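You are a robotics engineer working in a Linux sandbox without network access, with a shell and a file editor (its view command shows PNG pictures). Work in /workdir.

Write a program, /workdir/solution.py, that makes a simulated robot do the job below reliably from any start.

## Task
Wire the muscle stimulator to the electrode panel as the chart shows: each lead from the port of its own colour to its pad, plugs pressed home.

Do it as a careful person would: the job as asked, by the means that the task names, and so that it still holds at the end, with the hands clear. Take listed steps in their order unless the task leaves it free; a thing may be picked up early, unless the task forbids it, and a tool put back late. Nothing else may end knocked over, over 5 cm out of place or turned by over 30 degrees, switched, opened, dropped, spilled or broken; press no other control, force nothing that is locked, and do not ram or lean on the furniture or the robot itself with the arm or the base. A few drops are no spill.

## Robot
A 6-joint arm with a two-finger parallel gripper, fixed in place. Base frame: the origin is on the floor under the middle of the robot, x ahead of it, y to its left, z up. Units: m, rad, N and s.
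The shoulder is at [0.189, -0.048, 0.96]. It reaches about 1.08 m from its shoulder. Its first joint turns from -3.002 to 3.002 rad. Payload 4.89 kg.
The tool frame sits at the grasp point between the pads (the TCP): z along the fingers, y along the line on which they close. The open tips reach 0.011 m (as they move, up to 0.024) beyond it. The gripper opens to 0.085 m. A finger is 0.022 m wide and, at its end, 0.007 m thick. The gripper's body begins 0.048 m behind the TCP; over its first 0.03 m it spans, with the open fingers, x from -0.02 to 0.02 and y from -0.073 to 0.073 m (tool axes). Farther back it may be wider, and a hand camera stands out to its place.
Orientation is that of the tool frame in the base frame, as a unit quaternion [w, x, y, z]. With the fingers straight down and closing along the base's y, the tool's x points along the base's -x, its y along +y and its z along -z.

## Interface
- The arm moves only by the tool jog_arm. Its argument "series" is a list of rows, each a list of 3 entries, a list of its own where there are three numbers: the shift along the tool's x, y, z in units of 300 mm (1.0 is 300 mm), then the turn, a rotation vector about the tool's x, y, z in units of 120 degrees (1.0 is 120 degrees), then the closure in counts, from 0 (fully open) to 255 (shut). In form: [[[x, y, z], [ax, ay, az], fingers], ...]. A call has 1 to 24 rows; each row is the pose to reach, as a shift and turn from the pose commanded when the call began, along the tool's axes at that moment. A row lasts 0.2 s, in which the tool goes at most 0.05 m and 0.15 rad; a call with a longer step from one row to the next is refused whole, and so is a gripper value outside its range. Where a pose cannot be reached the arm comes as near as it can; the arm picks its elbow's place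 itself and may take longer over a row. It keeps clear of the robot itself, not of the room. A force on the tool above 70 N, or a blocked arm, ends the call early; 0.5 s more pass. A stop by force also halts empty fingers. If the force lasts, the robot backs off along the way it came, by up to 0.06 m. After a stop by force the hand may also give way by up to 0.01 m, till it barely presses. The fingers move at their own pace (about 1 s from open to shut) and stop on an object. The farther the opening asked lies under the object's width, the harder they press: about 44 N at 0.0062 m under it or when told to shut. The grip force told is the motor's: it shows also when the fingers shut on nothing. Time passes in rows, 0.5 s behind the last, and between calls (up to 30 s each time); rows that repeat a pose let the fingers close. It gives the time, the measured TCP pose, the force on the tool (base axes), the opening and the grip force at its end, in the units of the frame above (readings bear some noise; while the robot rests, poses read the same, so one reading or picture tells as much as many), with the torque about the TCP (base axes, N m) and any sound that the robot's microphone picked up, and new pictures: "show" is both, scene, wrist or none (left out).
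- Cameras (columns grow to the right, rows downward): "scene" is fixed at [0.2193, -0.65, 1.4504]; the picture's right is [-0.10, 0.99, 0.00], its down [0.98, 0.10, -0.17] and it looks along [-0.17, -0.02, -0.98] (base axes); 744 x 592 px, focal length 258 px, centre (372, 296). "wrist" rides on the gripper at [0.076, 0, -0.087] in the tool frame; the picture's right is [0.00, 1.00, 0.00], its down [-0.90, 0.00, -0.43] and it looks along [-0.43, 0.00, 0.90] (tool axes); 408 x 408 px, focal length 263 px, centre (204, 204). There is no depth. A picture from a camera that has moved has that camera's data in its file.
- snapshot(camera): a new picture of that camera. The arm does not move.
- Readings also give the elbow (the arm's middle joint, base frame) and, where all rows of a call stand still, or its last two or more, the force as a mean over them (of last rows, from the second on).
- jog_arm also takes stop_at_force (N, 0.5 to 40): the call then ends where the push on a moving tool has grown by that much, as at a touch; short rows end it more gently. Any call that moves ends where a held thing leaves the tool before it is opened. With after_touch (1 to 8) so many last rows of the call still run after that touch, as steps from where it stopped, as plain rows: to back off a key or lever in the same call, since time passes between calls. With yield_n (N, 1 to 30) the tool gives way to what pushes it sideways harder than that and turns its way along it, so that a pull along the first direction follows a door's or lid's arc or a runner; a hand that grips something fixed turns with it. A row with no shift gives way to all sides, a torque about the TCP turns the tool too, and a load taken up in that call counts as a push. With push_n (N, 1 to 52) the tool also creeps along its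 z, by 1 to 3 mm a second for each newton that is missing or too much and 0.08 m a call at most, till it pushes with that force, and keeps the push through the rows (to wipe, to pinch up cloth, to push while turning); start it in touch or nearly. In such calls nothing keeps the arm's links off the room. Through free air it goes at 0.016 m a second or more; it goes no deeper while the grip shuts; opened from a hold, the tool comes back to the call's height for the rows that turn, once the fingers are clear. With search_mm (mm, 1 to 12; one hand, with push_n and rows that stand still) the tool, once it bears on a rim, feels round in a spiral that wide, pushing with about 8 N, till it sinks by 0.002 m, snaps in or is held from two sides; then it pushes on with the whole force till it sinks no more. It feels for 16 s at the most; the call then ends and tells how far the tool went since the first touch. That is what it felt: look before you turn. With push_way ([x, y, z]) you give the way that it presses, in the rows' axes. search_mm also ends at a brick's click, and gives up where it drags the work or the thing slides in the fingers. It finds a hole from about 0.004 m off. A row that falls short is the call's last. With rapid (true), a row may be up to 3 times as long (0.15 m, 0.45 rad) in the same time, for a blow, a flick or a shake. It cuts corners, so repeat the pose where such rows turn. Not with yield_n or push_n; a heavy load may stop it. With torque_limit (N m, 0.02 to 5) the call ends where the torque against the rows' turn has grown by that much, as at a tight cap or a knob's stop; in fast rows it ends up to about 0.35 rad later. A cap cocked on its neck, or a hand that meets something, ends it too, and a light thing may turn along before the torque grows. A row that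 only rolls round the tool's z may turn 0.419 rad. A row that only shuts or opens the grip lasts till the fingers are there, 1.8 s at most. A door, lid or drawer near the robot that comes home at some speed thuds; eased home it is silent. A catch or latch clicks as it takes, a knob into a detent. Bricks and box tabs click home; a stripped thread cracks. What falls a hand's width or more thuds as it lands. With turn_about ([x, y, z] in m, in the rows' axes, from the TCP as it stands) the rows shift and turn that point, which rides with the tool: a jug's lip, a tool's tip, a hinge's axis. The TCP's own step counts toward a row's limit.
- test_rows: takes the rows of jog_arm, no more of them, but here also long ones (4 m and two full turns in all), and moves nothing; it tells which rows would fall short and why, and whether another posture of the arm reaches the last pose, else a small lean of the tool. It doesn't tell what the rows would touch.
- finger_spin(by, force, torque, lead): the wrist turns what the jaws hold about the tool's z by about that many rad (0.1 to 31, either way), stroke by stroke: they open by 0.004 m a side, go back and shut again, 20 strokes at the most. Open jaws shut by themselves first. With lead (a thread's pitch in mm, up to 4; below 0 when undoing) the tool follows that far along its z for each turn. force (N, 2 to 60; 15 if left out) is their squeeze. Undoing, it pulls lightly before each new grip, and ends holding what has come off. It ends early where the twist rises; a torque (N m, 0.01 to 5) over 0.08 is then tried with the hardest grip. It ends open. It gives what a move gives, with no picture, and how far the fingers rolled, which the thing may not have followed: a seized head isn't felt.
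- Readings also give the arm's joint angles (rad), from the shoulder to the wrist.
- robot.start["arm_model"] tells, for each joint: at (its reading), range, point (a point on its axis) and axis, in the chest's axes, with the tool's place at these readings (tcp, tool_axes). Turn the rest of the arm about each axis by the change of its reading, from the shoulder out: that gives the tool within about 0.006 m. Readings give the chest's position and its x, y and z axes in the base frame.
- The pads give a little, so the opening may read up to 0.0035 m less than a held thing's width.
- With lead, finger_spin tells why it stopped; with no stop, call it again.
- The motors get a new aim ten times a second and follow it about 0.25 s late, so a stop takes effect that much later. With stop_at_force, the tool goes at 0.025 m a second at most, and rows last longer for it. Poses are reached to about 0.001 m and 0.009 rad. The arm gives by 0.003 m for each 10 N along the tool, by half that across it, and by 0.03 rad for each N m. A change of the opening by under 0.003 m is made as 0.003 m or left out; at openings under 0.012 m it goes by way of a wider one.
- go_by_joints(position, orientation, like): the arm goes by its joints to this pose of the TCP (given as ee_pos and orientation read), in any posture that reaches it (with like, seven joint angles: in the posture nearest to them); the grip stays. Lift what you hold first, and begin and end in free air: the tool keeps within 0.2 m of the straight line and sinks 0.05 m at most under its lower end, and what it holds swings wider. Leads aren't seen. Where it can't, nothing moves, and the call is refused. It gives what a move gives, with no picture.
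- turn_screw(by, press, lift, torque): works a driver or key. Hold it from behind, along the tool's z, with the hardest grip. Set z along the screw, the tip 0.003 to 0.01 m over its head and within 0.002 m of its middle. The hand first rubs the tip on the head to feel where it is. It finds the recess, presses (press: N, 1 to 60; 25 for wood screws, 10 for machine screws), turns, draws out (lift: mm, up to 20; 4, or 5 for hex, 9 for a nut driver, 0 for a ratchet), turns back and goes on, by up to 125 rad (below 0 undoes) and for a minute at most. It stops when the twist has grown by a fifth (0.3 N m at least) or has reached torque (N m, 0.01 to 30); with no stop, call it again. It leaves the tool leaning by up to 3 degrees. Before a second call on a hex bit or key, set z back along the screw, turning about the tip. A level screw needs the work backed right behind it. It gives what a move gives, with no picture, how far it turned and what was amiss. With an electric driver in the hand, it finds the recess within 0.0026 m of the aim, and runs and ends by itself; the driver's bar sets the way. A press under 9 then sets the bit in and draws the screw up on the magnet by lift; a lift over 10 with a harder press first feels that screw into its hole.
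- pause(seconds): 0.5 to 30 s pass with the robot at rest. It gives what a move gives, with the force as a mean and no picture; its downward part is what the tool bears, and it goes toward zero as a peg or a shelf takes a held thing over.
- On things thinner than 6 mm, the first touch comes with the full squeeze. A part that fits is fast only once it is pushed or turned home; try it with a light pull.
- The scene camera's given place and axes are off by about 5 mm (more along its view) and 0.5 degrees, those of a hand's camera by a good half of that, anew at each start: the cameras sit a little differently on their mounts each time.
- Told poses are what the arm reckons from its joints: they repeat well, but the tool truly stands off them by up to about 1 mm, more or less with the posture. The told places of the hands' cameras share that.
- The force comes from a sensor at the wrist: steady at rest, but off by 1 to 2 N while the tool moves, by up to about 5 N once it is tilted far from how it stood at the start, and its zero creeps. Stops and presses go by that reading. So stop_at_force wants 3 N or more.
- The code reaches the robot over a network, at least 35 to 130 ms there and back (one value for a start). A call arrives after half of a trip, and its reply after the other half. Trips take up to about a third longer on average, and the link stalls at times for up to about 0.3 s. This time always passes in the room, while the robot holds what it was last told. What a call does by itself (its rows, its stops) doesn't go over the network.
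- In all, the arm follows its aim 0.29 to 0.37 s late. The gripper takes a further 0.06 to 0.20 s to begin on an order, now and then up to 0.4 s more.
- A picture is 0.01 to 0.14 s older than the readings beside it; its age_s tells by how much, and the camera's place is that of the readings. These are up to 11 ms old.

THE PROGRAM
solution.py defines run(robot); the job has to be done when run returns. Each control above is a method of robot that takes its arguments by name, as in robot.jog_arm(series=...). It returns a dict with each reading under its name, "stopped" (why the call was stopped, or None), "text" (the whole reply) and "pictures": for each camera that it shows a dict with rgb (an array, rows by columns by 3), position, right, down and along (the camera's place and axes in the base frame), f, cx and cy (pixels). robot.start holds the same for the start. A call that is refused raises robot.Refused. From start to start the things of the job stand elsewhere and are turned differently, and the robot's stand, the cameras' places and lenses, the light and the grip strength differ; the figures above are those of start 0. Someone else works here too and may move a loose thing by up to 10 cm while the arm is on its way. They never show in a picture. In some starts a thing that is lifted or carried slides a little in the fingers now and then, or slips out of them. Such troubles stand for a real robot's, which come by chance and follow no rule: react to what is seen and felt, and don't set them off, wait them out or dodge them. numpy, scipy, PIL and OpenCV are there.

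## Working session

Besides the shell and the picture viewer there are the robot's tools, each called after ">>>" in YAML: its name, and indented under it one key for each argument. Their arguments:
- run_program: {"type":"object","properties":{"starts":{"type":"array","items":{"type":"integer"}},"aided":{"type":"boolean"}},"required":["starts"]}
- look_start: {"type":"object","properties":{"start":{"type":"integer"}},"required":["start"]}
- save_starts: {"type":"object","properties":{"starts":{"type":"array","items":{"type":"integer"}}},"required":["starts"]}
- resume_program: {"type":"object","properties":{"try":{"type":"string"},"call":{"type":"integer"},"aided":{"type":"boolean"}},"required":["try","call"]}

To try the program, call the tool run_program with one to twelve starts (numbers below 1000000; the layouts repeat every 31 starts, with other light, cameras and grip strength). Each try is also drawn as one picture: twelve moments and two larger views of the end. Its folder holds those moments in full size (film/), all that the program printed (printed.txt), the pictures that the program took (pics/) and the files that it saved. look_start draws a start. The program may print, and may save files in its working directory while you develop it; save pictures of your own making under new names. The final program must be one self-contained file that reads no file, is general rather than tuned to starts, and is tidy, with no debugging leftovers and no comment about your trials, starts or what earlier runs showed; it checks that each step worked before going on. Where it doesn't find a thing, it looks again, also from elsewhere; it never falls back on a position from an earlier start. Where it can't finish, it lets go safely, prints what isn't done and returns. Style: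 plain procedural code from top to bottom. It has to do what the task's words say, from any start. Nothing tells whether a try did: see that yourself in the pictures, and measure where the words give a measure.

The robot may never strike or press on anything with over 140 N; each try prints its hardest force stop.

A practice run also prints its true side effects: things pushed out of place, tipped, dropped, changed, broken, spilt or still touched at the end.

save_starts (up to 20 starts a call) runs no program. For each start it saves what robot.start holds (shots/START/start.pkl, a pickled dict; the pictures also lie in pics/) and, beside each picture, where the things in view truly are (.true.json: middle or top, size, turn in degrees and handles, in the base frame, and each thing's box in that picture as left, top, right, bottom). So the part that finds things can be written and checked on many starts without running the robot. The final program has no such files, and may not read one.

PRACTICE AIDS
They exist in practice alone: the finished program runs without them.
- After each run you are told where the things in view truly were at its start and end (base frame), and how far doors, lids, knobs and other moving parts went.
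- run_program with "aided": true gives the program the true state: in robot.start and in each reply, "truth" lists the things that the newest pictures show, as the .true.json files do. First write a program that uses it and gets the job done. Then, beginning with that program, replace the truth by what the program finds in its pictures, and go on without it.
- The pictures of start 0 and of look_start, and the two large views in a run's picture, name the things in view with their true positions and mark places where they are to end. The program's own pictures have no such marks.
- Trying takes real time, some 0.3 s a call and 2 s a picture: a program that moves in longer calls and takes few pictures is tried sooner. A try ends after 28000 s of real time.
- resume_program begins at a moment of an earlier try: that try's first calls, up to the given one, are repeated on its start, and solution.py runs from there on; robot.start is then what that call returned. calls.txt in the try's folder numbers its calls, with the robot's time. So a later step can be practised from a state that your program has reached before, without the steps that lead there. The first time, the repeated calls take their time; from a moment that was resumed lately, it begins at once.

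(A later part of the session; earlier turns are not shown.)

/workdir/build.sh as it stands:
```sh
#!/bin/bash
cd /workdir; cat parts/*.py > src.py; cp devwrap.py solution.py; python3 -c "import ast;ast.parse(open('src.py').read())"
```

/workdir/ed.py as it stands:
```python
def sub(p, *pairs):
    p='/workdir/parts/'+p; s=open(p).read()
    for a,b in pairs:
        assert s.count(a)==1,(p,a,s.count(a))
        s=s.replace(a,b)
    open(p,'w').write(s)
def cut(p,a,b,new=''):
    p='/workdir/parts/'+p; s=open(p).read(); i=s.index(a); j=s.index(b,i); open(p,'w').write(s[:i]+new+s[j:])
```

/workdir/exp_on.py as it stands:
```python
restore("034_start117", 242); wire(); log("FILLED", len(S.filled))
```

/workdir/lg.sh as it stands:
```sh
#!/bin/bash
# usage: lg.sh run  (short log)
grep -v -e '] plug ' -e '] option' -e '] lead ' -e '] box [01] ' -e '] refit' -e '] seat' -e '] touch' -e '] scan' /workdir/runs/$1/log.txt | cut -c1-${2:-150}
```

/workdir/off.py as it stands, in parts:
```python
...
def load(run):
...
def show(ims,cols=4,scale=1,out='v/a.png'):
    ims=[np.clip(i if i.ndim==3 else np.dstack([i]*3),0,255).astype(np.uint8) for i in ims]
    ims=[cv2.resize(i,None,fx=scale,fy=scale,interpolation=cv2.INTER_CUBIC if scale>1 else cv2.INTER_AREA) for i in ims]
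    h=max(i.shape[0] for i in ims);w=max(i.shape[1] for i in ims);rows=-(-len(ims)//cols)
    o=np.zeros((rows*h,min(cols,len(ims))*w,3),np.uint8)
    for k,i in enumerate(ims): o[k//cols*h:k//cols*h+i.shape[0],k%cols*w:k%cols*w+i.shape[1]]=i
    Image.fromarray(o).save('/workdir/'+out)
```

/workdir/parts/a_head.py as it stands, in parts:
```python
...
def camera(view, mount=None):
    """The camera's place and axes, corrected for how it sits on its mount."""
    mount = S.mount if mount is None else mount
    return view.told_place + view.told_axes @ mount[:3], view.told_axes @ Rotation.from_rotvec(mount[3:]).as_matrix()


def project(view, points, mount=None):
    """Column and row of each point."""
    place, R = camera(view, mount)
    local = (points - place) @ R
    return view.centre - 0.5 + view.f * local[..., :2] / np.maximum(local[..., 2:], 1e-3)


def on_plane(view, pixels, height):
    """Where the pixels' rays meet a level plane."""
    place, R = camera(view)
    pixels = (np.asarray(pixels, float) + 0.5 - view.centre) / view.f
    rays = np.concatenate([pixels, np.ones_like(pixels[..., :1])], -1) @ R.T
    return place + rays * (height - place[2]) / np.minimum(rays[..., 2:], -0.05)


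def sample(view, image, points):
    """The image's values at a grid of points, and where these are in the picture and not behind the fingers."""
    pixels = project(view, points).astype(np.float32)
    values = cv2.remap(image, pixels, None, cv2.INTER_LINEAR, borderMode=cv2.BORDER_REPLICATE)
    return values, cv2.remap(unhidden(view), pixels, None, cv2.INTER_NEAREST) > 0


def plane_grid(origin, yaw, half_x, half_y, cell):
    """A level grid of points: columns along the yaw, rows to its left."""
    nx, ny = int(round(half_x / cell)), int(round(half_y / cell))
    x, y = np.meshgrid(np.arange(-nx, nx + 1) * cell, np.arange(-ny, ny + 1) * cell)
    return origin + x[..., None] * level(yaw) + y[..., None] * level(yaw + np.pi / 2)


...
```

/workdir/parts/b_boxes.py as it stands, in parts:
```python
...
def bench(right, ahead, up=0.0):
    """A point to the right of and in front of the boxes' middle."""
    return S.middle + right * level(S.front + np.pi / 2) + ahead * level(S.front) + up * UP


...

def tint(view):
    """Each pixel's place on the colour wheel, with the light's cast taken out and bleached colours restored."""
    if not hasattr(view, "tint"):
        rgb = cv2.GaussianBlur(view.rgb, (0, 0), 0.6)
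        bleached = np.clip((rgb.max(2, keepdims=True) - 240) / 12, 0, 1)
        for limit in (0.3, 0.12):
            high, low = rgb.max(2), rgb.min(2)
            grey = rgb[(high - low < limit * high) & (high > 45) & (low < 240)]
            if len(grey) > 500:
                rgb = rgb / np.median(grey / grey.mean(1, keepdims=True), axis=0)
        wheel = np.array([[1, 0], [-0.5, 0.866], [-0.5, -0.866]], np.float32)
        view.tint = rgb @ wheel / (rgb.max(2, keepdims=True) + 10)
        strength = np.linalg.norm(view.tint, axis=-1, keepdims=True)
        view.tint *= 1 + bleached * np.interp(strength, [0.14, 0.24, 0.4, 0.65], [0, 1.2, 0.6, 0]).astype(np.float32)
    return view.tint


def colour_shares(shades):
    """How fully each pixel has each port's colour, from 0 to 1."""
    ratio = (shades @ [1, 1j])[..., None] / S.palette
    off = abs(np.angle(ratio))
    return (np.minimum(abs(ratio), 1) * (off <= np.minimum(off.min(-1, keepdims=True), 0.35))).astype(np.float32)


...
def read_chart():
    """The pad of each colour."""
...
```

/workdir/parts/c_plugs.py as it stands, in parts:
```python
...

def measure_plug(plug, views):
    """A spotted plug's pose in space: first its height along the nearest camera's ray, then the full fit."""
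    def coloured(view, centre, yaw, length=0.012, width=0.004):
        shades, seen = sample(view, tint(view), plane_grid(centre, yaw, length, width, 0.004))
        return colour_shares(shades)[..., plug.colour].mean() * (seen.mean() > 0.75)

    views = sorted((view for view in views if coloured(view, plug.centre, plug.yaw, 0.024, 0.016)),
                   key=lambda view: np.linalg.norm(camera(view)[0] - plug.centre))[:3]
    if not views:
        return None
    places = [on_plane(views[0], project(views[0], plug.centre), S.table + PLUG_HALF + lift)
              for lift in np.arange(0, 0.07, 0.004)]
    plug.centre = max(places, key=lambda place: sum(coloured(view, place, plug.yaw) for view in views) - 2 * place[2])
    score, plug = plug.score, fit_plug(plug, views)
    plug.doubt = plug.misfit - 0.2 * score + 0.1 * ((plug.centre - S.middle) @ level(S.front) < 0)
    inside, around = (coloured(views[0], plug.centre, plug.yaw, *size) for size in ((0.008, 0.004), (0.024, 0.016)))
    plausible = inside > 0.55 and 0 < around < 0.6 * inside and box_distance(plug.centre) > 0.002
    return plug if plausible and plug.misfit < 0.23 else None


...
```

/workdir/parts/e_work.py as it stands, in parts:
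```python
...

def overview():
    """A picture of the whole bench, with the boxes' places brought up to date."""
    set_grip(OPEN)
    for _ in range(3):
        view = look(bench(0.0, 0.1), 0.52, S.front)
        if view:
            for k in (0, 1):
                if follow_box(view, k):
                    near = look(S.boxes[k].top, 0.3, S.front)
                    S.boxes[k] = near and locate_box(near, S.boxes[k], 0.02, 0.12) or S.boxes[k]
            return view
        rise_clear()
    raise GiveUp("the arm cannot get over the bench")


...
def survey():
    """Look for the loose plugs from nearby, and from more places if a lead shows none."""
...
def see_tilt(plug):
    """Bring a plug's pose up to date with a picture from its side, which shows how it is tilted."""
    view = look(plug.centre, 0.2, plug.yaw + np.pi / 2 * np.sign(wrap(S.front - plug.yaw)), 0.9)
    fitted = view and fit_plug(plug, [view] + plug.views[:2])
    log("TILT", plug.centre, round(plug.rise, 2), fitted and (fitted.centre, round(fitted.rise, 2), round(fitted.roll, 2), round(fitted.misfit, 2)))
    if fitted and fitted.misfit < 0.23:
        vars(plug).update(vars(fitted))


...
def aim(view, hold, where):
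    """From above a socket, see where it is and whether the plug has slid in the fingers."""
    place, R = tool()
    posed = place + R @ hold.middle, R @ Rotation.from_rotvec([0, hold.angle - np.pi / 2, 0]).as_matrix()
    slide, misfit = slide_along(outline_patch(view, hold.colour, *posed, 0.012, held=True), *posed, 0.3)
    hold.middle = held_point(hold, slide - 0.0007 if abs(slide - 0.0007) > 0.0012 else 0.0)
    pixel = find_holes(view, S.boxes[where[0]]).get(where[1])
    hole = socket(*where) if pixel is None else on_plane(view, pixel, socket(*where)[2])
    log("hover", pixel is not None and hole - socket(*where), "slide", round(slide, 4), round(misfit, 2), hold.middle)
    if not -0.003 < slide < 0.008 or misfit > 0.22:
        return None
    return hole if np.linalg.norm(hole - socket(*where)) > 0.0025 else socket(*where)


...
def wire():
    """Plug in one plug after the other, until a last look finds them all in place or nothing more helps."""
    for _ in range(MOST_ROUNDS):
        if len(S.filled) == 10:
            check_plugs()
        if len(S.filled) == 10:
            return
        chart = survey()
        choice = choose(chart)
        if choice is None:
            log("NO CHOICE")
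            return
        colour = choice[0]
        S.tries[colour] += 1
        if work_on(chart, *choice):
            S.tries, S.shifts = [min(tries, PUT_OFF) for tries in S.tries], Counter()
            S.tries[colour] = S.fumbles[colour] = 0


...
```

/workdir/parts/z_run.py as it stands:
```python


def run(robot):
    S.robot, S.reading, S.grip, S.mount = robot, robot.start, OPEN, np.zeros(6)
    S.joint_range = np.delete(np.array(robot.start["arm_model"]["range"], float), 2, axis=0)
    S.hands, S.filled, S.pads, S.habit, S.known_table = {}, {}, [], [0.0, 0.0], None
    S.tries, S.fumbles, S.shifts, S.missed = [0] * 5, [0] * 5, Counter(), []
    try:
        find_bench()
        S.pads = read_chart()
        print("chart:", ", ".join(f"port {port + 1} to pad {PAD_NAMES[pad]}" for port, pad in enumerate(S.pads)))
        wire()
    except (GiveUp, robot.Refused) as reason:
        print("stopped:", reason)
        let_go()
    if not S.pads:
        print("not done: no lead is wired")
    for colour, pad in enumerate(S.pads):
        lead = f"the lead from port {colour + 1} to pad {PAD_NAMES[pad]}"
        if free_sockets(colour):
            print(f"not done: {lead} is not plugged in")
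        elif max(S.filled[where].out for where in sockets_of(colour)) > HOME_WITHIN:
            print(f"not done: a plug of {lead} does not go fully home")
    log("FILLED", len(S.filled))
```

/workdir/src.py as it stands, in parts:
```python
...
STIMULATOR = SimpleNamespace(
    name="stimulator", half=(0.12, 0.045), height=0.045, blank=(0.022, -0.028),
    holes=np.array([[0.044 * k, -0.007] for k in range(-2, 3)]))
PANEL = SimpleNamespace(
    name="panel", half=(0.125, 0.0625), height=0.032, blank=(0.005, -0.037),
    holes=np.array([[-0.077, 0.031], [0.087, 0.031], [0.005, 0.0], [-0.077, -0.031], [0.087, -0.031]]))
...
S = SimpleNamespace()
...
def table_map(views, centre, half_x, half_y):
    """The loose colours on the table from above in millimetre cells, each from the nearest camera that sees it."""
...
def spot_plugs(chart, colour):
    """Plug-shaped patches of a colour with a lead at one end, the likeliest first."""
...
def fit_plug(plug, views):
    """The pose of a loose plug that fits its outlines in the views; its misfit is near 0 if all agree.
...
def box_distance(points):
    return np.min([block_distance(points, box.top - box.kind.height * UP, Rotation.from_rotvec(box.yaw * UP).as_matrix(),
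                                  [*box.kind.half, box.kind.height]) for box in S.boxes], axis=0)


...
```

```bash
cd /workdir && ./lg.sh 037_start117 200 | grep -E "CHOICE|shift|place|FAILED|BLOCKED|GONE|home|FILLED|gap|means" | head -60; rm exp_on.py; cat pb.py res.py; ls runs | tail -15; nproc
```

```text
[9] CHOICE 3 (0, 3) None
[9] means 3 plan_body_lift None
[9] means 3 plan_pin_lift None
[9] means 3 plan_draw 5.8
[9] means 3 plan_slide None
[9] shift 3 plan_draw namespace(price=(5.8), pose=([ 0.6479, -0.4237,  0.7651, -0.0318,  0.    ]), gap=0.02, way=(-0.03179479385858064), near=False)
[29] CHOICE 3 (0, 3) (0.61, (0.024), -0.1, 0.0022, (6.1))
[43] gap 0.0136 35.1 [-0.4, -0.8, 1.4]
[59] home -0.0003 [2.8, -0.1, 6.0] 0.0071
[66] CHOICE 3 (1, 2) (0.7, (0.027), 0.0, 0.0022, (0.9))
[79] gap 0.0136 35.2 [0.5, -0.6, 1.0]
[95] home 0.0002 [0.7, -0.9, 7.2] 0.0076
[106] CHOICE 1 (0, 1) (0.785, (0.027), 0.0, 0.0022, (0.0))
[118] gap 0.0136 34.6 [0.0, -0.8, 1.3]
[134] home 0.0 [-0.4, -0.9, 6.7] 0.0076
[141] CHOICE 1 (1, 4) (0.785, (0.027), 0.0, 0.0022, (0.0))
[154] gap 0.0136 34.5 [1.0, 0.3, -1.0]
[169] home 0.0002 [-0.1, -0.7, 7.1] 0.0076
[178] FILLED 10
import sys,re; from off import *
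from multiprocessing import Pool
names=['green','red','yellow','blue','orange']
def one(run):
    src.log=lambda *a:0
    calls,V=load(run); st=pickle.load(open(f'/workdir/runs/{run}/states.pkl','rb')); T=open(f'/workdir/runs/{run}/log.txt').read()
    ends=[int(x) for x in re.findall(r'\[(\d+)\] plug ',T)]; out=[];errs=[];n=0; seen=set()
    for k in sorted(st):
        e=min([x for x in ends if x>k],default=None)
        if e is None: continue
        vars(S).update(pickle.loads(st[k]))
        for b,kind in zip(S.boxes,(STIMULATOR,PANEL)): b.kind=kind
        S.missed=[]
        views=[V[i] for i in V if k<i<=e]
        if not views or not views[0].truth: continue
        tr={(t['name'],tuple(t['centre'])):t for v in views[1:] for t in v.truth if t['name'].endswith('plug') and (t['centre'][2]<0.78 or t.get('tilt',0)>30)}
        key=tuple(sorted((a,tuple(np.round(b,2))) for a,b in tr))
        if key in seen: continue
        seen.add(key)
        ch=loose_plugs(views); begun=[c for c in range(5) if len(free_sockets(c))==1]
        for t in tr.values():
            c=names.index(t['name'].split()[0]); d=[np.linalg.norm(p.centre-t['centre']) for p in ch.plugs if p.colour==c]
            if begun and c not in begun and len(views)==2: continue
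            n+=1
            if min(d,default=1)>0.008: out.append((e,names[c],t['centre'],t.get('tilt'),round(min(d,default=1),3)))
            else: p=[p for p in ch.plugs if p.colour==c][int(np.argmin(d))]; errs.append((min(d),p.misfit,p.doubt,c))
        al=[t for v in views for t in v.truth if t['name'].endswith('plug')]
        for p in ch.plugs:
            if min([np.linalg.norm(p.centre-t['centre']) for t in al if t['name'].startswith(names[p.colour])],default=1)>0.03: out.append((e,'PHANTOM',names[p.colour],p.centre.round(3).tolist()))
    return run,n,out,errs
if __name__=='__main__':
    runs=[d.split('/')[-1] for a in sys.argv[1:] for d in sorted(glob.glob('/workdir/runs/%s*'%a))]; N=0;E=[];M=0
    for run,n,out,errs in Pool(2).imap(one,runs):
        N+=n;E+=errs;M+=len(out)
        if out: print(run,str(out[:5]).replace('np.float64',''),len(out))
    E=np.array(E); print(N,M,'err',np.percentile(E[:,0],[50,90,99]),'misfit',np.percentile(E[:,1],[50,90,99]),[np.percentile(E[E[:,3]==c,1],99).round(2) for c in range(5)])
import sys,glob,pickle,re,numpy as np
for d in sorted(glob.glob('/workdir/runs/%s_*'%sys.argv[1]),key=lambda d:int(d.split('start')[-1])):
    L=open(d+'/log.txt').read().splitlines(); T='\n'.join(L)
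    home=[float(x)*1000 for x in re.findall(r'\] home (\S+)',T)]; g=re.findall(r'\] gap \S+ (\S+)',T)
    print(d.split('/')[-1], L[-1], '| grip',g[:1],'| run-ups',[x for x in re.findall(r'run-up (\S+)',T) if float(x)],'| extra probes',len(re.findall(r'probe (?!0 0)',T)),'| home %.1f..%.1f'%(min(home),max(home)) if home else '')
    out=[]
    for l in L:
        m=re.search(r'(FAILED|STOPPED|GONE|BLOCKED|AFRESH|MOVED|NO CHOICE|shift|pinch |DRAG|FLATTENED|COMB|PULLED|LOOK AGAIN|STRUCK|SLID|HAUL|FILLED [0-9]$|travel [0-9][0-9])',l)
        if m: out.append(l.split(']')[0][1:]+':'+m.group(1))
        if re.search(r'Error|PRINT (?!chart)',l): out.append(l[:150])
        m=re.search(r'check \S+ \S+ (\S+) (\S+)',l)
        if m and (abs(float(m.group(1)))>0.0046 or float(m.group(2))>0.27): out.append(l)
    if out: print('    ',' '.join(out))
    calls=pickle.load(open(d+'/calls.pkl','rb'))
    ev=[(i,(r.get('stopped') or '')[:70]) for i,(n,k,r) in enumerate(calls) if r.get('stopped') and 'as much as was asked' not in r['stopped']]
    ev+=[(i,l) for i,(n,k,r) in enumerate(calls) for l in r.get('text','').splitlines() if l.startswith('heard') and l!='heard: snap']
    if ev: print('    ',ev)
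034_start110
034_start111
034_start112
034_start113
034_start114
034_start115
034_start116
034_start117
034_start118
034_start119
034_start120
034_start134
035_start110
036_start111
037_start117
2
```

```bash
cd /workdir && python3 - <<'E'
from ed import *
sub('e_work.py', ("""        if len(S.filled) == 10:
            return
        chart = survey()""", """        if len(S.filled) == 10:
            return
        chart = survey()"""))
sub('z_run.py', ("""        wire()
""", """        wire()
        overview()
"""))
E
./build.sh; time OMP_NUM_THREADS=1 python3 pb.py 034 033 2>&1 | cut -c1-500
```

```text
034_start115 [(147, 'yellow', [0.406, -0.322, 0.748], 88, 1), (370, 'yellow', [0.406, -0.321, 0.748], 88, 1), (419, 'yellow', [0.405, -0.323, 0.748], 88, 1)] 3
034_start117 [(39, 'blue', [0.339, -0.3, 0.747], 90, (0.15)), (39, 'green', [0.488, -0.338, 0.747], 90, (0.106)), (39, 'orange', [0.386, -0.362, 0.747], 90, (0.104)), (39, 'red', [0.438, -0.412, 0.747], 90, (0.15)), (39, 'blue', [0.802, -0.287, 0.747], 90, (0.174))] 88
034_start119 [(37, 'blue', [0.766, -0.294, 0.747], 90, (0.46)), (105, 'blue', [0.766, -0.294, 0.747], 90, (0.461))] 2
521 93 err [0.0013 0.003  0.0064] misfit [0.1016 0.1271 0.1641] [np.float64(0.17), np.float64(0.14), np.float64(0.16), np.float64(0.16), np.float64(0.13)]
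real	1m49.606s
user	3m34.251s
sys	0m2.582s
```

```bash
cd /workdir && cat /tmp/ty.py; cat off.py; grep -n "plug \|LOOK" runs/034_start115/log.txt | cut -c1-200 | sed -n 1,40p
```

```text
import sys; sys.path.insert(0,'/workdir')
from off import *
run='034_start115'
calls,V=load(run); st=pickle.load(open(f'/workdir/runs/{run}/states.pkl','rb')); s=pickle.loads(st[max(k for k in st if k<=147)]); vars(S).update(s)
for b,k in zip(S.boxes,(STIMULATOR,PANEL)): b.kind=k
views=[V[i] for i in V if 138<=i<=147]; print([v.i for v in views])
ch=table_map(views, bench(0.0, 0.16), 0.52, 0.27)
print([(p.centre,p.yaw,p.score) for p in spot_plugs(ch,2)])
v=V[143]; t=[t for t in v.truth if t['name']=='yellow plug']; print(t)
c=project(v,np.array([0.405,-0.32,0.747])).astype(int); print(c)
crop=np.s_[c[1]-25:c[1]+25,c[0]-35:c[0]+35]
sh=colour_shares(tint(v))
print(v.rgb[c[1]-8:c[1]+9:2,c[0]-2].astype(int).tolist()); print(tint(v)[c[1]-8:c[1]+9:2,c[0]-2].round(2).tolist())
show([v.rgb[crop],255*sh[crop][...,2],255*sh[crop][...,4],255*sh[crop][...,0]],4,5)
import pickle, numpy as np, importlib, cv2, glob
from PIL import Image
from types import SimpleNamespace
import src
from src import *
np.set_printoptions(suppress=True, precision=4, linewidth=200)
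src.log=lambda *a: print('  ',*a)
def load(run):
    calls=pickle.load(open(f'/workdir/runs/{run}/calls.pkl','rb'))
    S.joint_range = np.delete(np.array(calls[0][2]["arm_model"]["range"], float), 2, axis=0)
    S.mount=np.zeros(6); views={}
    class R:
        def snapshot(s,camera): return s.r
    S.robot=R()
    for i,(n,k,r) in enumerate(calls):
        if 'ee_pos' in r: S.reading=r
        if n=='snapshot' and 'wrist' in r['pictures']:
            S.robot.r=r; v=snapshot(); v.truth=r.get('truth'); v.i=i; views[i]=v
    return calls,views
def show(ims,cols=4,scale=1,out='v/a.png'):
    ims=[np.clip(i if i.ndim==3 else np.dstack([i]*3),0,255).astype(np.uint8) for i in ims]
    ims=[cv2.resize(i,None,fx=scale,fy=scale,interpolation=cv2.INTER_CUBIC if scale>1 else cv2.INTER_AREA) for i in ims]
    h=max(i.shape[0] for i in ims);w=max(i.shape[1] for i in ims);rows=-(-len(ims)//cols)
    o=np.zeros((rows*h,min(cols,len(ims))*w,3),np.uint8)
    for k,i in enumerate(ims): o[k//cols*h:k//cols*h+i.shape[0],k%cols*w:k%cols*w+i.shape[1]]=i
    Image.fromarray(o).save('/workdir/'+out)
14:[41] plug [(0, ([ 0.8544, -0.3522,  0.7467]), (0.08), (0.0), (0.0), (0.08)), (0, ([ 0.3938, -0.3345,  0.7469]), (-3.1), (-0.0), (-0.06), (0.18))]
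15:[41] plug [(1, ([ 0.8263, -0.4161,  0.7468]), (0.03), (0.0), (-0.11), (0.08)), (1, ([ 0.364 , -0.4295,  0.7467]), (-3.1), (-0.0), (0.11), (0.08))]
16:[41] plug [(2, ([ 0.7583, -0.3137,  0.7467]), (0.05), (0.0), (0.03), (0.09)), (2, ([ 0.2971, -0.334 ,  0.7465]), (-3.05), (-0.0), (-0.09), (0.15))]
17:[41] plug [(3, ([ 0.8336, -0.2691,  0.7467]), (0.0), (-0.0), (0.16), (0.08)), (3, ([ 0.3708, -0.2667,  0.7466]), (3.14), (0.0), (-0.15), (0.09))]
18:[41] plug [(4, ([ 0.9115, -0.2985,  0.7465]), (0.22), (0.0), (0.03), (0.09)), (4, ([ 0.4617, -0.3993,  0.7466]), (-2.95), (0.0), (0.03), (0.11))]
44:[73] plug [(0, ([ 0.3936, -0.3349,  0.7465]), (-3.1), (-0.0), (-0.2), (0.16)), (0, ([ 0.8534, -0.3526,  0.747 ]), (0.09), (0.0), (0.07), (0.08))]
45:[73] plug [(1, ([ 0.364 , -0.4293,  0.7465]), (-3.11), (0.0), (-0.01), (0.09)), (1, ([ 0.8252, -0.4163,  0.7471]), (0.04), (0.0), (0.03), (0.06))]
46:[73] plug [(2, ([ 0.7577, -0.314 ,  0.7468]), (0.06), (0.0), (0.1), (0.08)), (2, ([ 0.297 , -0.3344,  0.7465]), (-3.04), (-0.0), (-0.15), (0.16))]
47:[73] plug [(3, ([ 0.3716, -0.2668,  0.7469]), (-3.13), (0.0), (-0.15), (0.1)), (3, ([ 0.8326, -0.2695,  0.7468]), (0.0), (0.0), (0.17), (0.07))]
48:[73] plug [(4, ([ 0.4334, -0.416 ,  0.7465]), (-2.84), (-0.0), (-0.05), (0.11))]
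73:[109] plug [(0, ([ 0.3937, -0.3345,  0.7467]), (-3.1), (-0.0), (-0.06), (0.18)), (0, ([ 0.8544, -0.3522,  0.7466]), (0.08), (0.0), (0.0), (0.07))]
74:[109] plug [(1, ([ 0.8263, -0.4161,  0.7469]), (0.03), (0.0), (-0.11), (0.07)), (1, ([ 0.364 , -0.4295,  0.7467]), (-3.1), (-0.0), (0.11), (0.08))]
75:[109] plug [(2, ([ 0.7583, -0.3137,  0.7468]), (0.05), (0.0), (0.04), (0.09)), (2, ([ 0.2972, -0.334 ,  0.7465]), (-3.04), (-0.0), (-0.06), (0.15))]
76:[109] plug [(3, ([ 0.8337, -0.2691,  0.7465]), (0.0), (-0.0), (0.16), (0.08)), (3, ([ 0.3708, -0.2667,  0.7469]), (3.14), (-0.0), (-0.16), (0.08))]
100:[147] plug [(0, ([ 0.8554, -0.3524,  0.7469]), (0.07), (-0.0), (-0.01), (0.08)), (0, ([ 0.3947, -0.3398,  0.7471]), (-3.13), (-0.0), (0.01), (0.15))]
101:[147] plug [(1, ([ 0.8265, -0.4164,  0.7467]), (0.03), (0.0), (-0.12), (0.08)), (1, ([ 0.3639, -0.4293,  0.7468]), (-3.1), (0.0), (0.09), (0.09))]
102:[147] plug []
103:[147] plug [(3, ([ 0.8339, -0.2692,  0.7466]), (0.0), (-0.0), (0.16), (0.08)), (3, ([ 0.3708, -0.2667,  0.7469]), (3.14), (0.0), (-0.15), (0.09))]
104:[147] LOOK AGAIN
105:[159] plug [(0, ([ 0.8554, -0.3524,  0.7469]), (0.07), (-0.0), (-0.01), (0.08)), (0, ([ 0.3945, -0.3396,  0.7469]), (-3.13), (0.0), (0.01), (0.14))]
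106:[159] plug [(1, ([ 0.8266, -0.4162,  0.7472]), (0.01), (-0.0), (-0.16), (0.08)), (1, ([ 0.3636, -0.4294,  0.7465]), (-3.1), (-0.0), (-0.02), (0.1))]
107:[159] plug []
108:[159] plug [(3, ([ 0.8339, -0.2692,  0.7466]), (0.0), (-0.0), (0.16), (0.08)), (3, ([ 0.3705, -0.2666,  0.7469]), (3.14), (-0.0), (-0.11), (0.09))]
120:[170] plug [(0, ([ 0.8553, -0.3523,  0.7469]), (0.07), (0.0), (-0.01), (0.08)), (0, ([ 0.3947, -0.3394,  0.7469]), (-3.15), (0.0), (-0.07), (0.16))]
121:[170] plug [(1, ([ 0.8263, -0.416 ,  0.7468]), (0.03), (-0.0), (-0.12), (0.08)), (1, ([ 0.3641, -0.4292,  0.747 ]), (-3.1), (0.0), (0.08), (0.09))]
122:[170] plug []
123:[170] plug [(3, ([ 0.8336, -0.2693,  0.7468]), (0.0), (0.0), (0.15), (0.08)), (3, ([ 0.3708, -0.2666,  0.747 ]), (3.13), (0.0), (-0.14), (0.08))]
124:[170] LOOK AGAIN
125:[182] plug [(0, ([ 0.8553, -0.3523,  0.7469]), (0.07), (0.0), (-0.01), (0.08)), (0, ([ 0.3946, -0.3394,  0.7467]), (-3.14), (0.0), (-0.01), (0.14))]
126:[182] plug [(1, ([ 0.8267, -0.4161,  0.7466]), (0.02), (0.0), (-0.12), (0.09)), (1, ([ 0.3638, -0.4295,  0.7466]), (-3.11), (0.0), (-0.11), (0.11))]
127:[182] plug []
128:[182] plug [(3, ([ 0.8336, -0.2693,  0.7468]), (0.0), (0.0), (0.15), (0.08)), (3, ([ 0.3707, -0.2665,  0.747 ]), (3.14), (0.0), (-0.11), (0.08))]
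140:[193] plug [(0, ([ 0.8554, -0.3525,  0.7469]), (0.07), (-0.0), (-0.0), (0.08)), (0, ([ 0.3949, -0.3395,  0.7469]), (-3.14), (-0.0), (0.02), (0.16))]
141:[193] plug [(1, ([ 0.8265, -0.4162,  0.7469]), (0.03), (0.0), (-0.12), (0.08)), (1, ([ 0.3641, -0.4291,  0.7467]), (-3.1), (-0.0), (0.1), (0.09))]
142:[193] plug []
143:[193] plug [(3, ([ 0.8338, -0.2692,  0.7465]), (0.01), (0.0), (0.15), (0.08)), (3, ([ 0.371 , -0.2665,  0.747 ]), (3.14), (-0.0), (-0.13), (0.09))]
144:[193] LOOK AGAIN
145:[205] plug [(0, ([ 0.8554, -0.3525,  0.7469]), (0.07), (-0.0), (-0.0), (0.08)), (0, ([ 0.3947, -0.3394,  0.7465]), (-3.14), (-0.0), (0.01), (0.14))]
146:[205] plug [(1, ([ 0.8264, -0.4161,  0.7474]), (0.01), (-0.01), (-0.16), (0.08)), (1, ([ 0.3639, -0.4294,  0.7466]), (-3.1), (0.0), (0.01), (0.1))]
147:[205] plug []
```

```bash
cd /workdir && cat > /tmp/ty2.py <<'E'
import sys; sys.path.insert(0,'/workdir')
from off import *
run='034_start115'
calls,V=load(run); st=pickle.load(open(f'/workdir/runs/{run}/states.pkl','rb')); s=pickle.loads(st[max(k for k in st if k<=147)]); vars(S).update(s)
for b,k in zip(S.boxes,(STIMULATOR,PANEL)): b.kind=k
print(S.palette, abs(S.palette))
views=[V[i] for i in V if 138<=i<=147]; print([v.i for v in views])
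ch=table_map(views, bench(0.0, 0.16), 0.52, 0.27)
ims=[]
for p in spot_plugs(ch,2):
    print(p.centre,p.yaw,p.score)
    def coloured(view, centre, yaw, length=0.012, width=0.004):
        shades, seen = sample(view, tint(view), plane_grid(centre, yaw, length, width, 0.004))
        return colour_shares(shades)[..., 2].mean() * (seen.mean() > 0.75)
    vs = sorted((view for view in views if coloured(view, p.centre, p.yaw, 0.024, 0.016)), key=lambda view: np.linalg.norm(camera(view)[0] - p.centre))[:3]
    f=fit_plug(p,vs); print([v.i for v in vs], f.centre,f.yaw,f.misfit,[coloured(vs[0], f.centre, f.yaw, *size) for size in ((0.008, 0.004), (0.024, 0.016))])
for v in views:
    c=project(v,np.array([0.405,-0.32,0.747])).astype(int); print(v.i,c)
    if min(c)<35 or max(c)>370: continue
    crop=np.s_[c[1]-25:c[1]+25,c[0]-35:c[0]+35]
    sh=colour_shares(tint(v))
    print(v.rgb[c[1]-8:c[1]+9:2,c[0]-2].astype(int).tolist()); print(tint(v)[c[1]-8:c[1]+9:2,c[0]-2].round(2).tolist())
    ims+=[v.rgb[crop],255*sh[crop][...,2],255*sh[crop][...,4],255*sh[crop][...,0]]
show(ims,4,4)
E
python3 /tmp/ty2.py
```

```text
[-0.3054+0.3514j  0.6588+0.0263j  0.416 +0.538j  -0.4278-0.3805j  0.4817+0.2759j] [0.4656 0.6593 0.68   0.5725 0.5551]
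[141, 143, 145, 147]
[ 0.4082 -0.3217  0.7465] 2.6705445287507943 1.1549643
[143, 145, 141] [ 0.4081 -0.3213  0.7465] 2.6338150634441573 0.3001581386756156 [np.float32(0.9014916), np.float32(0.3155045)]
141 [96 84]
[[174, 174, 166], [188, 179, 147], [206, 175, 72], [242, 220, 92], [255, 255, 191], [255, 255, 224], [255, 255, 211], [101, 96, 46], [66, 98, 57]]
[[-0.009999999776482582, -0.009999999776482582], [0.11999999731779099, 0.11999999731779099], [0.36000001430511475, 0.38999998569488525], [0.3100000023841858, 0.4099999964237213], [0.1899999976158142, 0.3400000035762787], [0.029999999329447746, 0.07000000029802322], [0.05000000074505806, 0.10000000149011612], [0.17000000178813934, 0.2800000011920929], [-0.11999999731779099, 0.30000001192092896]]
143 [207 123]
[[227, 198, 105], [216, 182, 49], [255, 244, 97], [255, 255, 150], [254, 254, 177], [254, 255, 179], [255, 254, 173], [255, 255, 158], [105, 98, 27]]
[[0.3199999928474426, 0.3400000035762787], [0.41999998688697815, 0.49000000953674316], [0.3799999952316284, 0.550000011920929], [0.3199999928474426, 0.550000011920929], [0.2800000011920929, 0.47999998927116394], [0.27000001072883606, 0.47999998927116394], [0.28999999165534973, 0.5], [0.3100000023841858, 0.5299999713897705], [0.28999999165534973, 0.4300000071525574]]
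145 [ 38 122]
[[218, 191, 104], [216, 180, 52], [217, 180, 43], [243, 218, 73], [255, 254, 166], [255, 255, 239], [255, 255, 242], [255, 255, 222], [127, 119, 68]]
[[0.3199999928474426, 0.3400000035762787], [0.4300000071525574, 0.4699999988079071], [0.44999998807907104, 0.5099999904632568], [0.3700000047683716, 0.47999998927116394], [0.30000001192092896, 0.5099999904632568], [0.009999999776482582, 0.019999999552965164], [-0.009999999776482582, 0.0], [0.029999999329447746, 0.07000000029802322], [0.1599999964237213, 0.2199999988079071]]
147 [-130  121]
```

View /workdir/v/a.png

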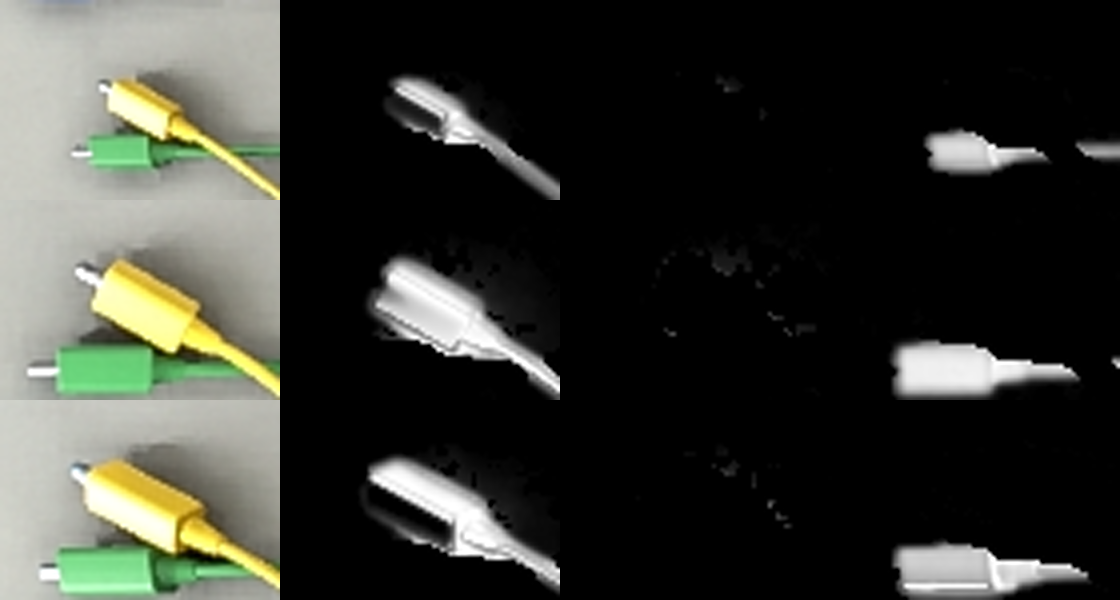

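```bash
cd /workdir && python3 - <<'E'
from ed import *
cut('b_boxes.py', 'def tint(view):', 'def colour_shares', '''def unbleach(shades, bleached):
    """Restore overexposed colours: strengthen the pale ones, and give white patches the colour of their rims."""
    shades = shades * (1 + bleached * np.interp(abs(shades), [0.14, 0.24, 0.4, 0.65], [0, 1.2, 0.6, 0]))
    patches, count = ndimage.label((bleached > 0.5) & (abs(shades) < 0.42))
    rims = np.where(patches, 0, ndimage.grey_dilation(patches, 3)).ravel()
    real, imaginary, size = (np.bincount(rims, part.ravel(), count + 1) for part in (shades.real, shades.imag, rims > 0))
    around = ((real + 1j * imaginary) / np.maximum(size, 1))[patches]
    return np.where((patches > 0) & (abs(around) > 0.3), 1.3 * around, shades)


def tint(view):
    """Each pixel's place on the colour wheel, with the light's cast taken out."""
    if not hasattr(view, "tint"):
        rgb = cv2.GaussianBlur(view.rgb, (0, 0), 0.6)
        bleached = np.clip((rgb.max(2) - 240) / 12, 0, 1)
        for limit in (0.3, 0.12):
            high, low = rgb.max(2), rgb.min(2)
            grey = rgb[(high - low < limit * high) & (high > 45) & (low < 240)]
            if len(grey) > 500:
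                rgb = rgb / np.median(grey / grey.mean(1, keepdims=True), axis=0)
        shades = unbleach(rgb @ np.exp(2j * np.pi / 3 * np.arange(3)) / (rgb.max(2) + 10), bleached)
        view.tint = np.dstack([shades.real, shades.imag]).astype(np.float32)
    return view.tint


''')
E
./build.sh; python3 /tmp/ty2.py | grep -v "^\[\["
```

```text
[-0.3054+0.3514j  0.6588+0.0263j  0.416 +0.538j  -0.4278-0.3805j  0.4817+0.2759j] [0.4656 0.6593 0.68   0.5725 0.5551]
[141, 143, 145, 147]
[ 0.4082 -0.3217  0.7465] 2.6705445287507943 1.1558218
[143, 145, 141] [ 0.4077 -0.3216  0.7473] 2.6530469301948356 0.19007703135200316 [np.float32(0.8928948), np.float32(0.31232056)]
141 [96 84]
143 [207 123]
145 [ 38 122]
147 [-130  121]
```

View /workdir/v/a.png

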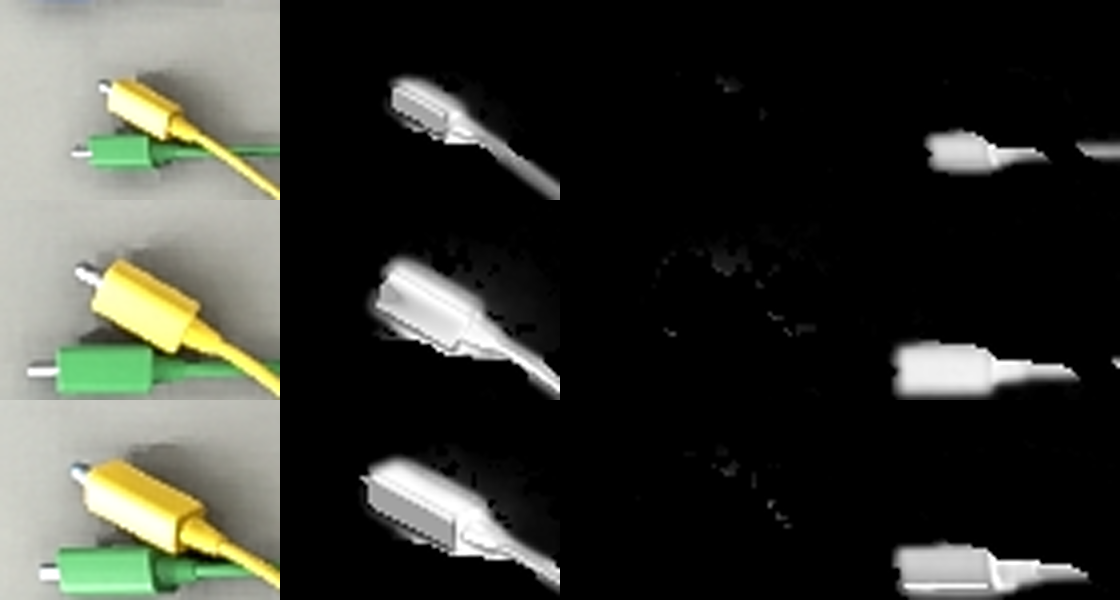

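```bash
cd /workdir && python3 - <<'E'
from ed import *
sub('b_boxes.py', ("1.3 * around, shades)", "0.6 * np.exp(1j * np.angle(around)), shades)"))
sub('c_plugs.py', ("def measure_plug(plug, views):", '''def fits(colour, misfit):
    """Whether an outline fits well enough; the more tries on its lead have come to nothing, the less is asked."""
    return misfit < 0.225 + 0.02 * np.clip(S.tries[colour] - 1, 0, 5)


def measure_plug(plug, views):'''), ("if plausible and plug.misfit < 0.23 else", "if plausible and fits(plug.colour, plug.misfit) else"))
sub('e_work.py', ("if fitted and fitted.misfit < 0.23:", "if fitted and fits(plug.colour, fitted.misfit):"),
 ("or misfit > 0.22:", "or not fits(hold.colour, misfit):"))
E
./build.sh; cat > cb.py <<'E'
import sys,re; from off import *
from multiprocessing import Pool
def one(run):
    src.log=lambda *a:0
    try:
        calls,V=load(run); st=pickle.load(open(f'/workdir/runs/{run}/states.pkl','rb')); k=min(st)
    except Exception as e: return run,'-'
    vars(S).update(pickle.loads(st[k]))
    for b,kind in zip(S.boxes,(STIMULATOR,PANEL)): b.kind=kind
    v=V[max(i for i in V if i<=k)]
    src.look=lambda *a: v
    try: return run, src.read_chart()==S.pads, int((v.rgb.max(2)>250).mean()*100)
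    except GiveUp: return run,'FAIL'
if __name__=='__main__':
    runs=[d.split('/')[-1] for a in sys.argv[1:] for d in sorted(glob.glob('/workdir/runs/%s*'%a))]
    print(list(Pool(2).imap(one,runs)))
E
OMP_NUM_THREADS=1 python3 cb.py 032 034 026 027 028;  time OMP_NUM_THREADS=1 python3 pb.py 034 2>&1 | cut -c1-300
```

```text
034_start117 [(39, 'blue', [0.339, -0.3, 0.747], 90, (0.15)), (39, 'green', [0.488, -0.338, 0.747], 90, (0.106)), (39, 'orange', [0.386, -0.362, 0.747], 90, (0.104)), (39, 'red', [0.438, -0.412, 0.747], 90, (0.15)), (39, 'blue', [0.802, -0.287, 0.747], 90, (0.174))] 88
034_start119 [(37, 'blue', [0.766, -0.294, 0.747], 90, (0.46)), (105, 'blue', [0.766, -0.294, 0.747], 90, (0.461))] 2
503 90 err [0.0013 0.003  0.0064] misfit [0.1017 0.1283 0.1712] [np.float64(0.18), np.float64(0.14), np.float64(0.18), np.float64(0.16), np.float64(0.13)]multiprocessing.pool.RemoteTraceback: 
"""
Traceback (most recent call last):
  File "/workdir/cb.py", line 10, in one
    v=V[max(i for i in V if i<=k)]
        ~~~^^^^^^^^^^^^^^^^^^^^^^
ValueError: max() iterable argument is empty
"""

The above exception was the direct cause of the following exception:

Traceback (most recent call last):
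  File "/workdir/cb.py", line 16, in <module>
    print(list(Pool(2).imap(one,runs)))
          ~~~~^^^^^^^^^^^^^^^^^^^^^^^^
ValueError: max() iterable argument is empty

real	1m48.512s
user	3m24.254s
sys	0m2.085s
```

```bash
cd /workdir && sed -i 's/    v=V\[max(i for i in V if i<=k)\]/    if not [i for i in V if i<=k]: return run,"-"\n    v=V[max(i for i in V if i<=k)]/' cb.py && OMP_NUM_THREADS=1 python3 cb.py 032 034 02 | tr -d "'" | sed 's/_start/:/g'; cat > /tmp/t119.py <<'E'
import sys; sys.path.insert(0,'/workdir')
from off import *
run='034_start119'
calls,V=load(run); st=pickle.load(open(f'/workdir/runs/{run}/states.pkl','rb')); k0=max(k for k in st if k<=37); s=pickle.loads(st[k0]); vars(S).update(s)
for b,k in zip(S.boxes,(STIMULATOR,PANEL)): b.kind=k
views=[V[i] for i in V if k0<i<=37]; print([v.i for v in views])
ch=table_map(views, bench(0.0, 0.16), 0.52, 0.27)
print([(p.centre,p.yaw,p.score, measure_plug(p,views) is not None) for p in spot_plugs(ch,3)])
ims=[]
for v in views:
    c=project(v,np.array([0.766, -0.294, 0.747])).astype(int); print(v.i,c)
    if min(c)<35 or max(c)>370: continue
    crop=np.s_[c[1]-25:c[1]+25,c[0]-35:c[0]+35]
    sh=colour_shares(tint(v))
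    ims+=[v.rgb[crop],255*sh[crop][...,3]]
show(ims,4,4)
E
python3 /tmp/t119.py
```

```text
[(032:100, True, 0), (032:101, True, 2), (032:102, True, 0), (032:103, True, 0), (032:104, True, 0), (032:105, True, 0), (032:106, True, 0), (032:107, True, 0), (032:108, True, 0), (032:109, True, 0), (034:110, True, 0), (034:111, True, 0), (034:112, True, 0), (034:113, True, 0), (034:114, True, 0), (034:115, True, 2), (034:116, True, 0), (034:117, True, 0), (034:118, True, 0), (034:119, True, 0), (034:120, True, 0), (034:134, True, 1), (020:0, -), (021:11, -), (022:11, -), (023:11, -), (024:0, True, 0), (024:11, True, 0), (024:12, True, 0), (024:4, True, 0), (024:6, True, 0), (024:9, True, 0), (025:13, True, 0), (025:14, True, 0), (025:15, True, 0), (025:17, True, 0), (025:18, True, 0), (025:19, True, 0), (025:20, True, 0), (025:21, True, 0), (026:14, -), (027:19, -), (028:22, True, 1), (028:23, True, 0), (028:24, True, 0), (028:25, True, 0), (028:26, True, 0), (028:27, True, 0), (028:28, True, 0), (028:29, True, 0), (029:23, -)]
[31, 33, 35, 37]
[(array([ 0.3045, -0.3256,  0.7473]), np.float64(3.185373903341456), np.float32(1.1901002), True), (array([ 0.767 , -0.2937,  0.7473]), np.float64(6.485373903341456), np.float32(1.1753958), False)]
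31 [288  56]
33 [511  96]
35 [337  96]
37 [160  96]
```

View /workdir/v/a.png

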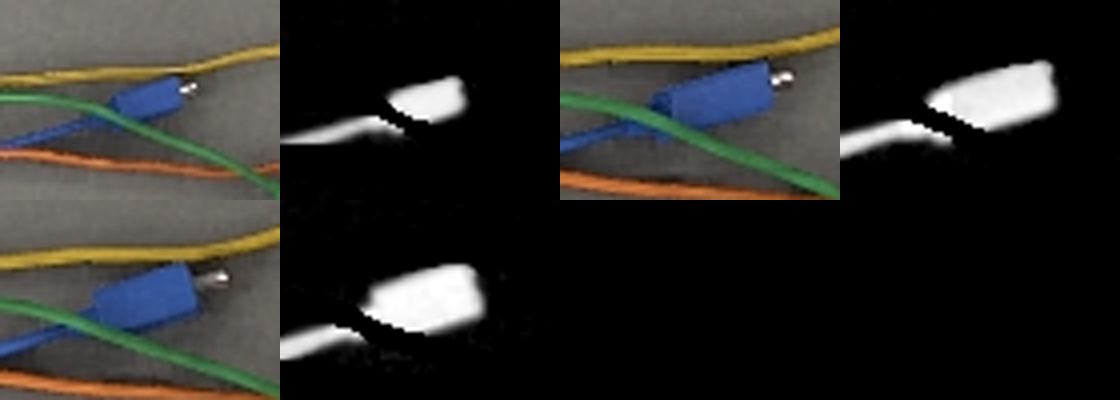

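```bash
cd /workdir && cat >> /tmp/t119.py <<'E'
p=spot_plugs(ch,3)[1]
def coloured(view, centre, yaw, length=0.012, width=0.004):
    shades, seen = sample(view, tint(view), plane_grid(centre, yaw, length, width, 0.004))
    return colour_shares(shades)[..., 3].mean() * (seen.mean() > 0.75)
vs = sorted((view for view in views if coloured(view, p.centre, p.yaw, 0.024, 0.016)), key=lambda view: np.linalg.norm(camera(view)[0] - p.centre))[:3]
places = [on_plane(vs[0], project(vs[0], p.centre), S.table + PLUG_HALF + lift) for lift in np.arange(0, 0.07, 0.004)]
print([round(sum(coloured(view, place, p.yaw) for view in vs),2) for place in places])
for vv in (vs,vs[:1],vs[:2]):
  f=fit_plug(p,vv); print([v.i for v in vv], f.centre,f.yaw,f.rise,f.roll,f.misfit,[coloured(vs[0], f.centre, f.yaw, *size) for size in ((0.008, 0.004), (0.024, 0.016))], box_distance(f.centre))
E
python3 /tmp/t119.py | tail -4
```

```text
[np.float32(2.62), np.float32(2.66), np.float32(2.56), np.float32(2.41), np.float32(2.24), np.float32(2.04), np.float32(1.86), np.float32(1.7), np.float32(1.56), np.float32(1.41), np.float32(1.26), np.float32(1.15), np.float32(1.04), np.float32(0.96), np.float32(0.88), np.float32(0.78), np.float32(0.75), np.float32(0.74)]
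[37, 35, 31] [ 0.7671 -0.2939  0.7475] 6.540991172199033 4.860672102552336e-20 0.09324965997799597 0.24149395592771675 [np.float32(0.98476523), np.float32(0.22266248)] 0.18978356952979353
[37] [ 0.7675 -0.294   0.7483] 6.551047861468212 -0.012724803232957342 0.3371042899266975 0.21125521352869073 [np.float32(0.9846486), np.float32(0.22211453)] 0.18967673868712936
[37, 35] [ 0.7672 -0.2939  0.7476] 6.541771279448258 -2.0566276211834186e-24 0.09061239624381759 0.2285768336118604 [np.float32(0.9847799), np.float32(0.22224426)] 0.18981398467606858
```

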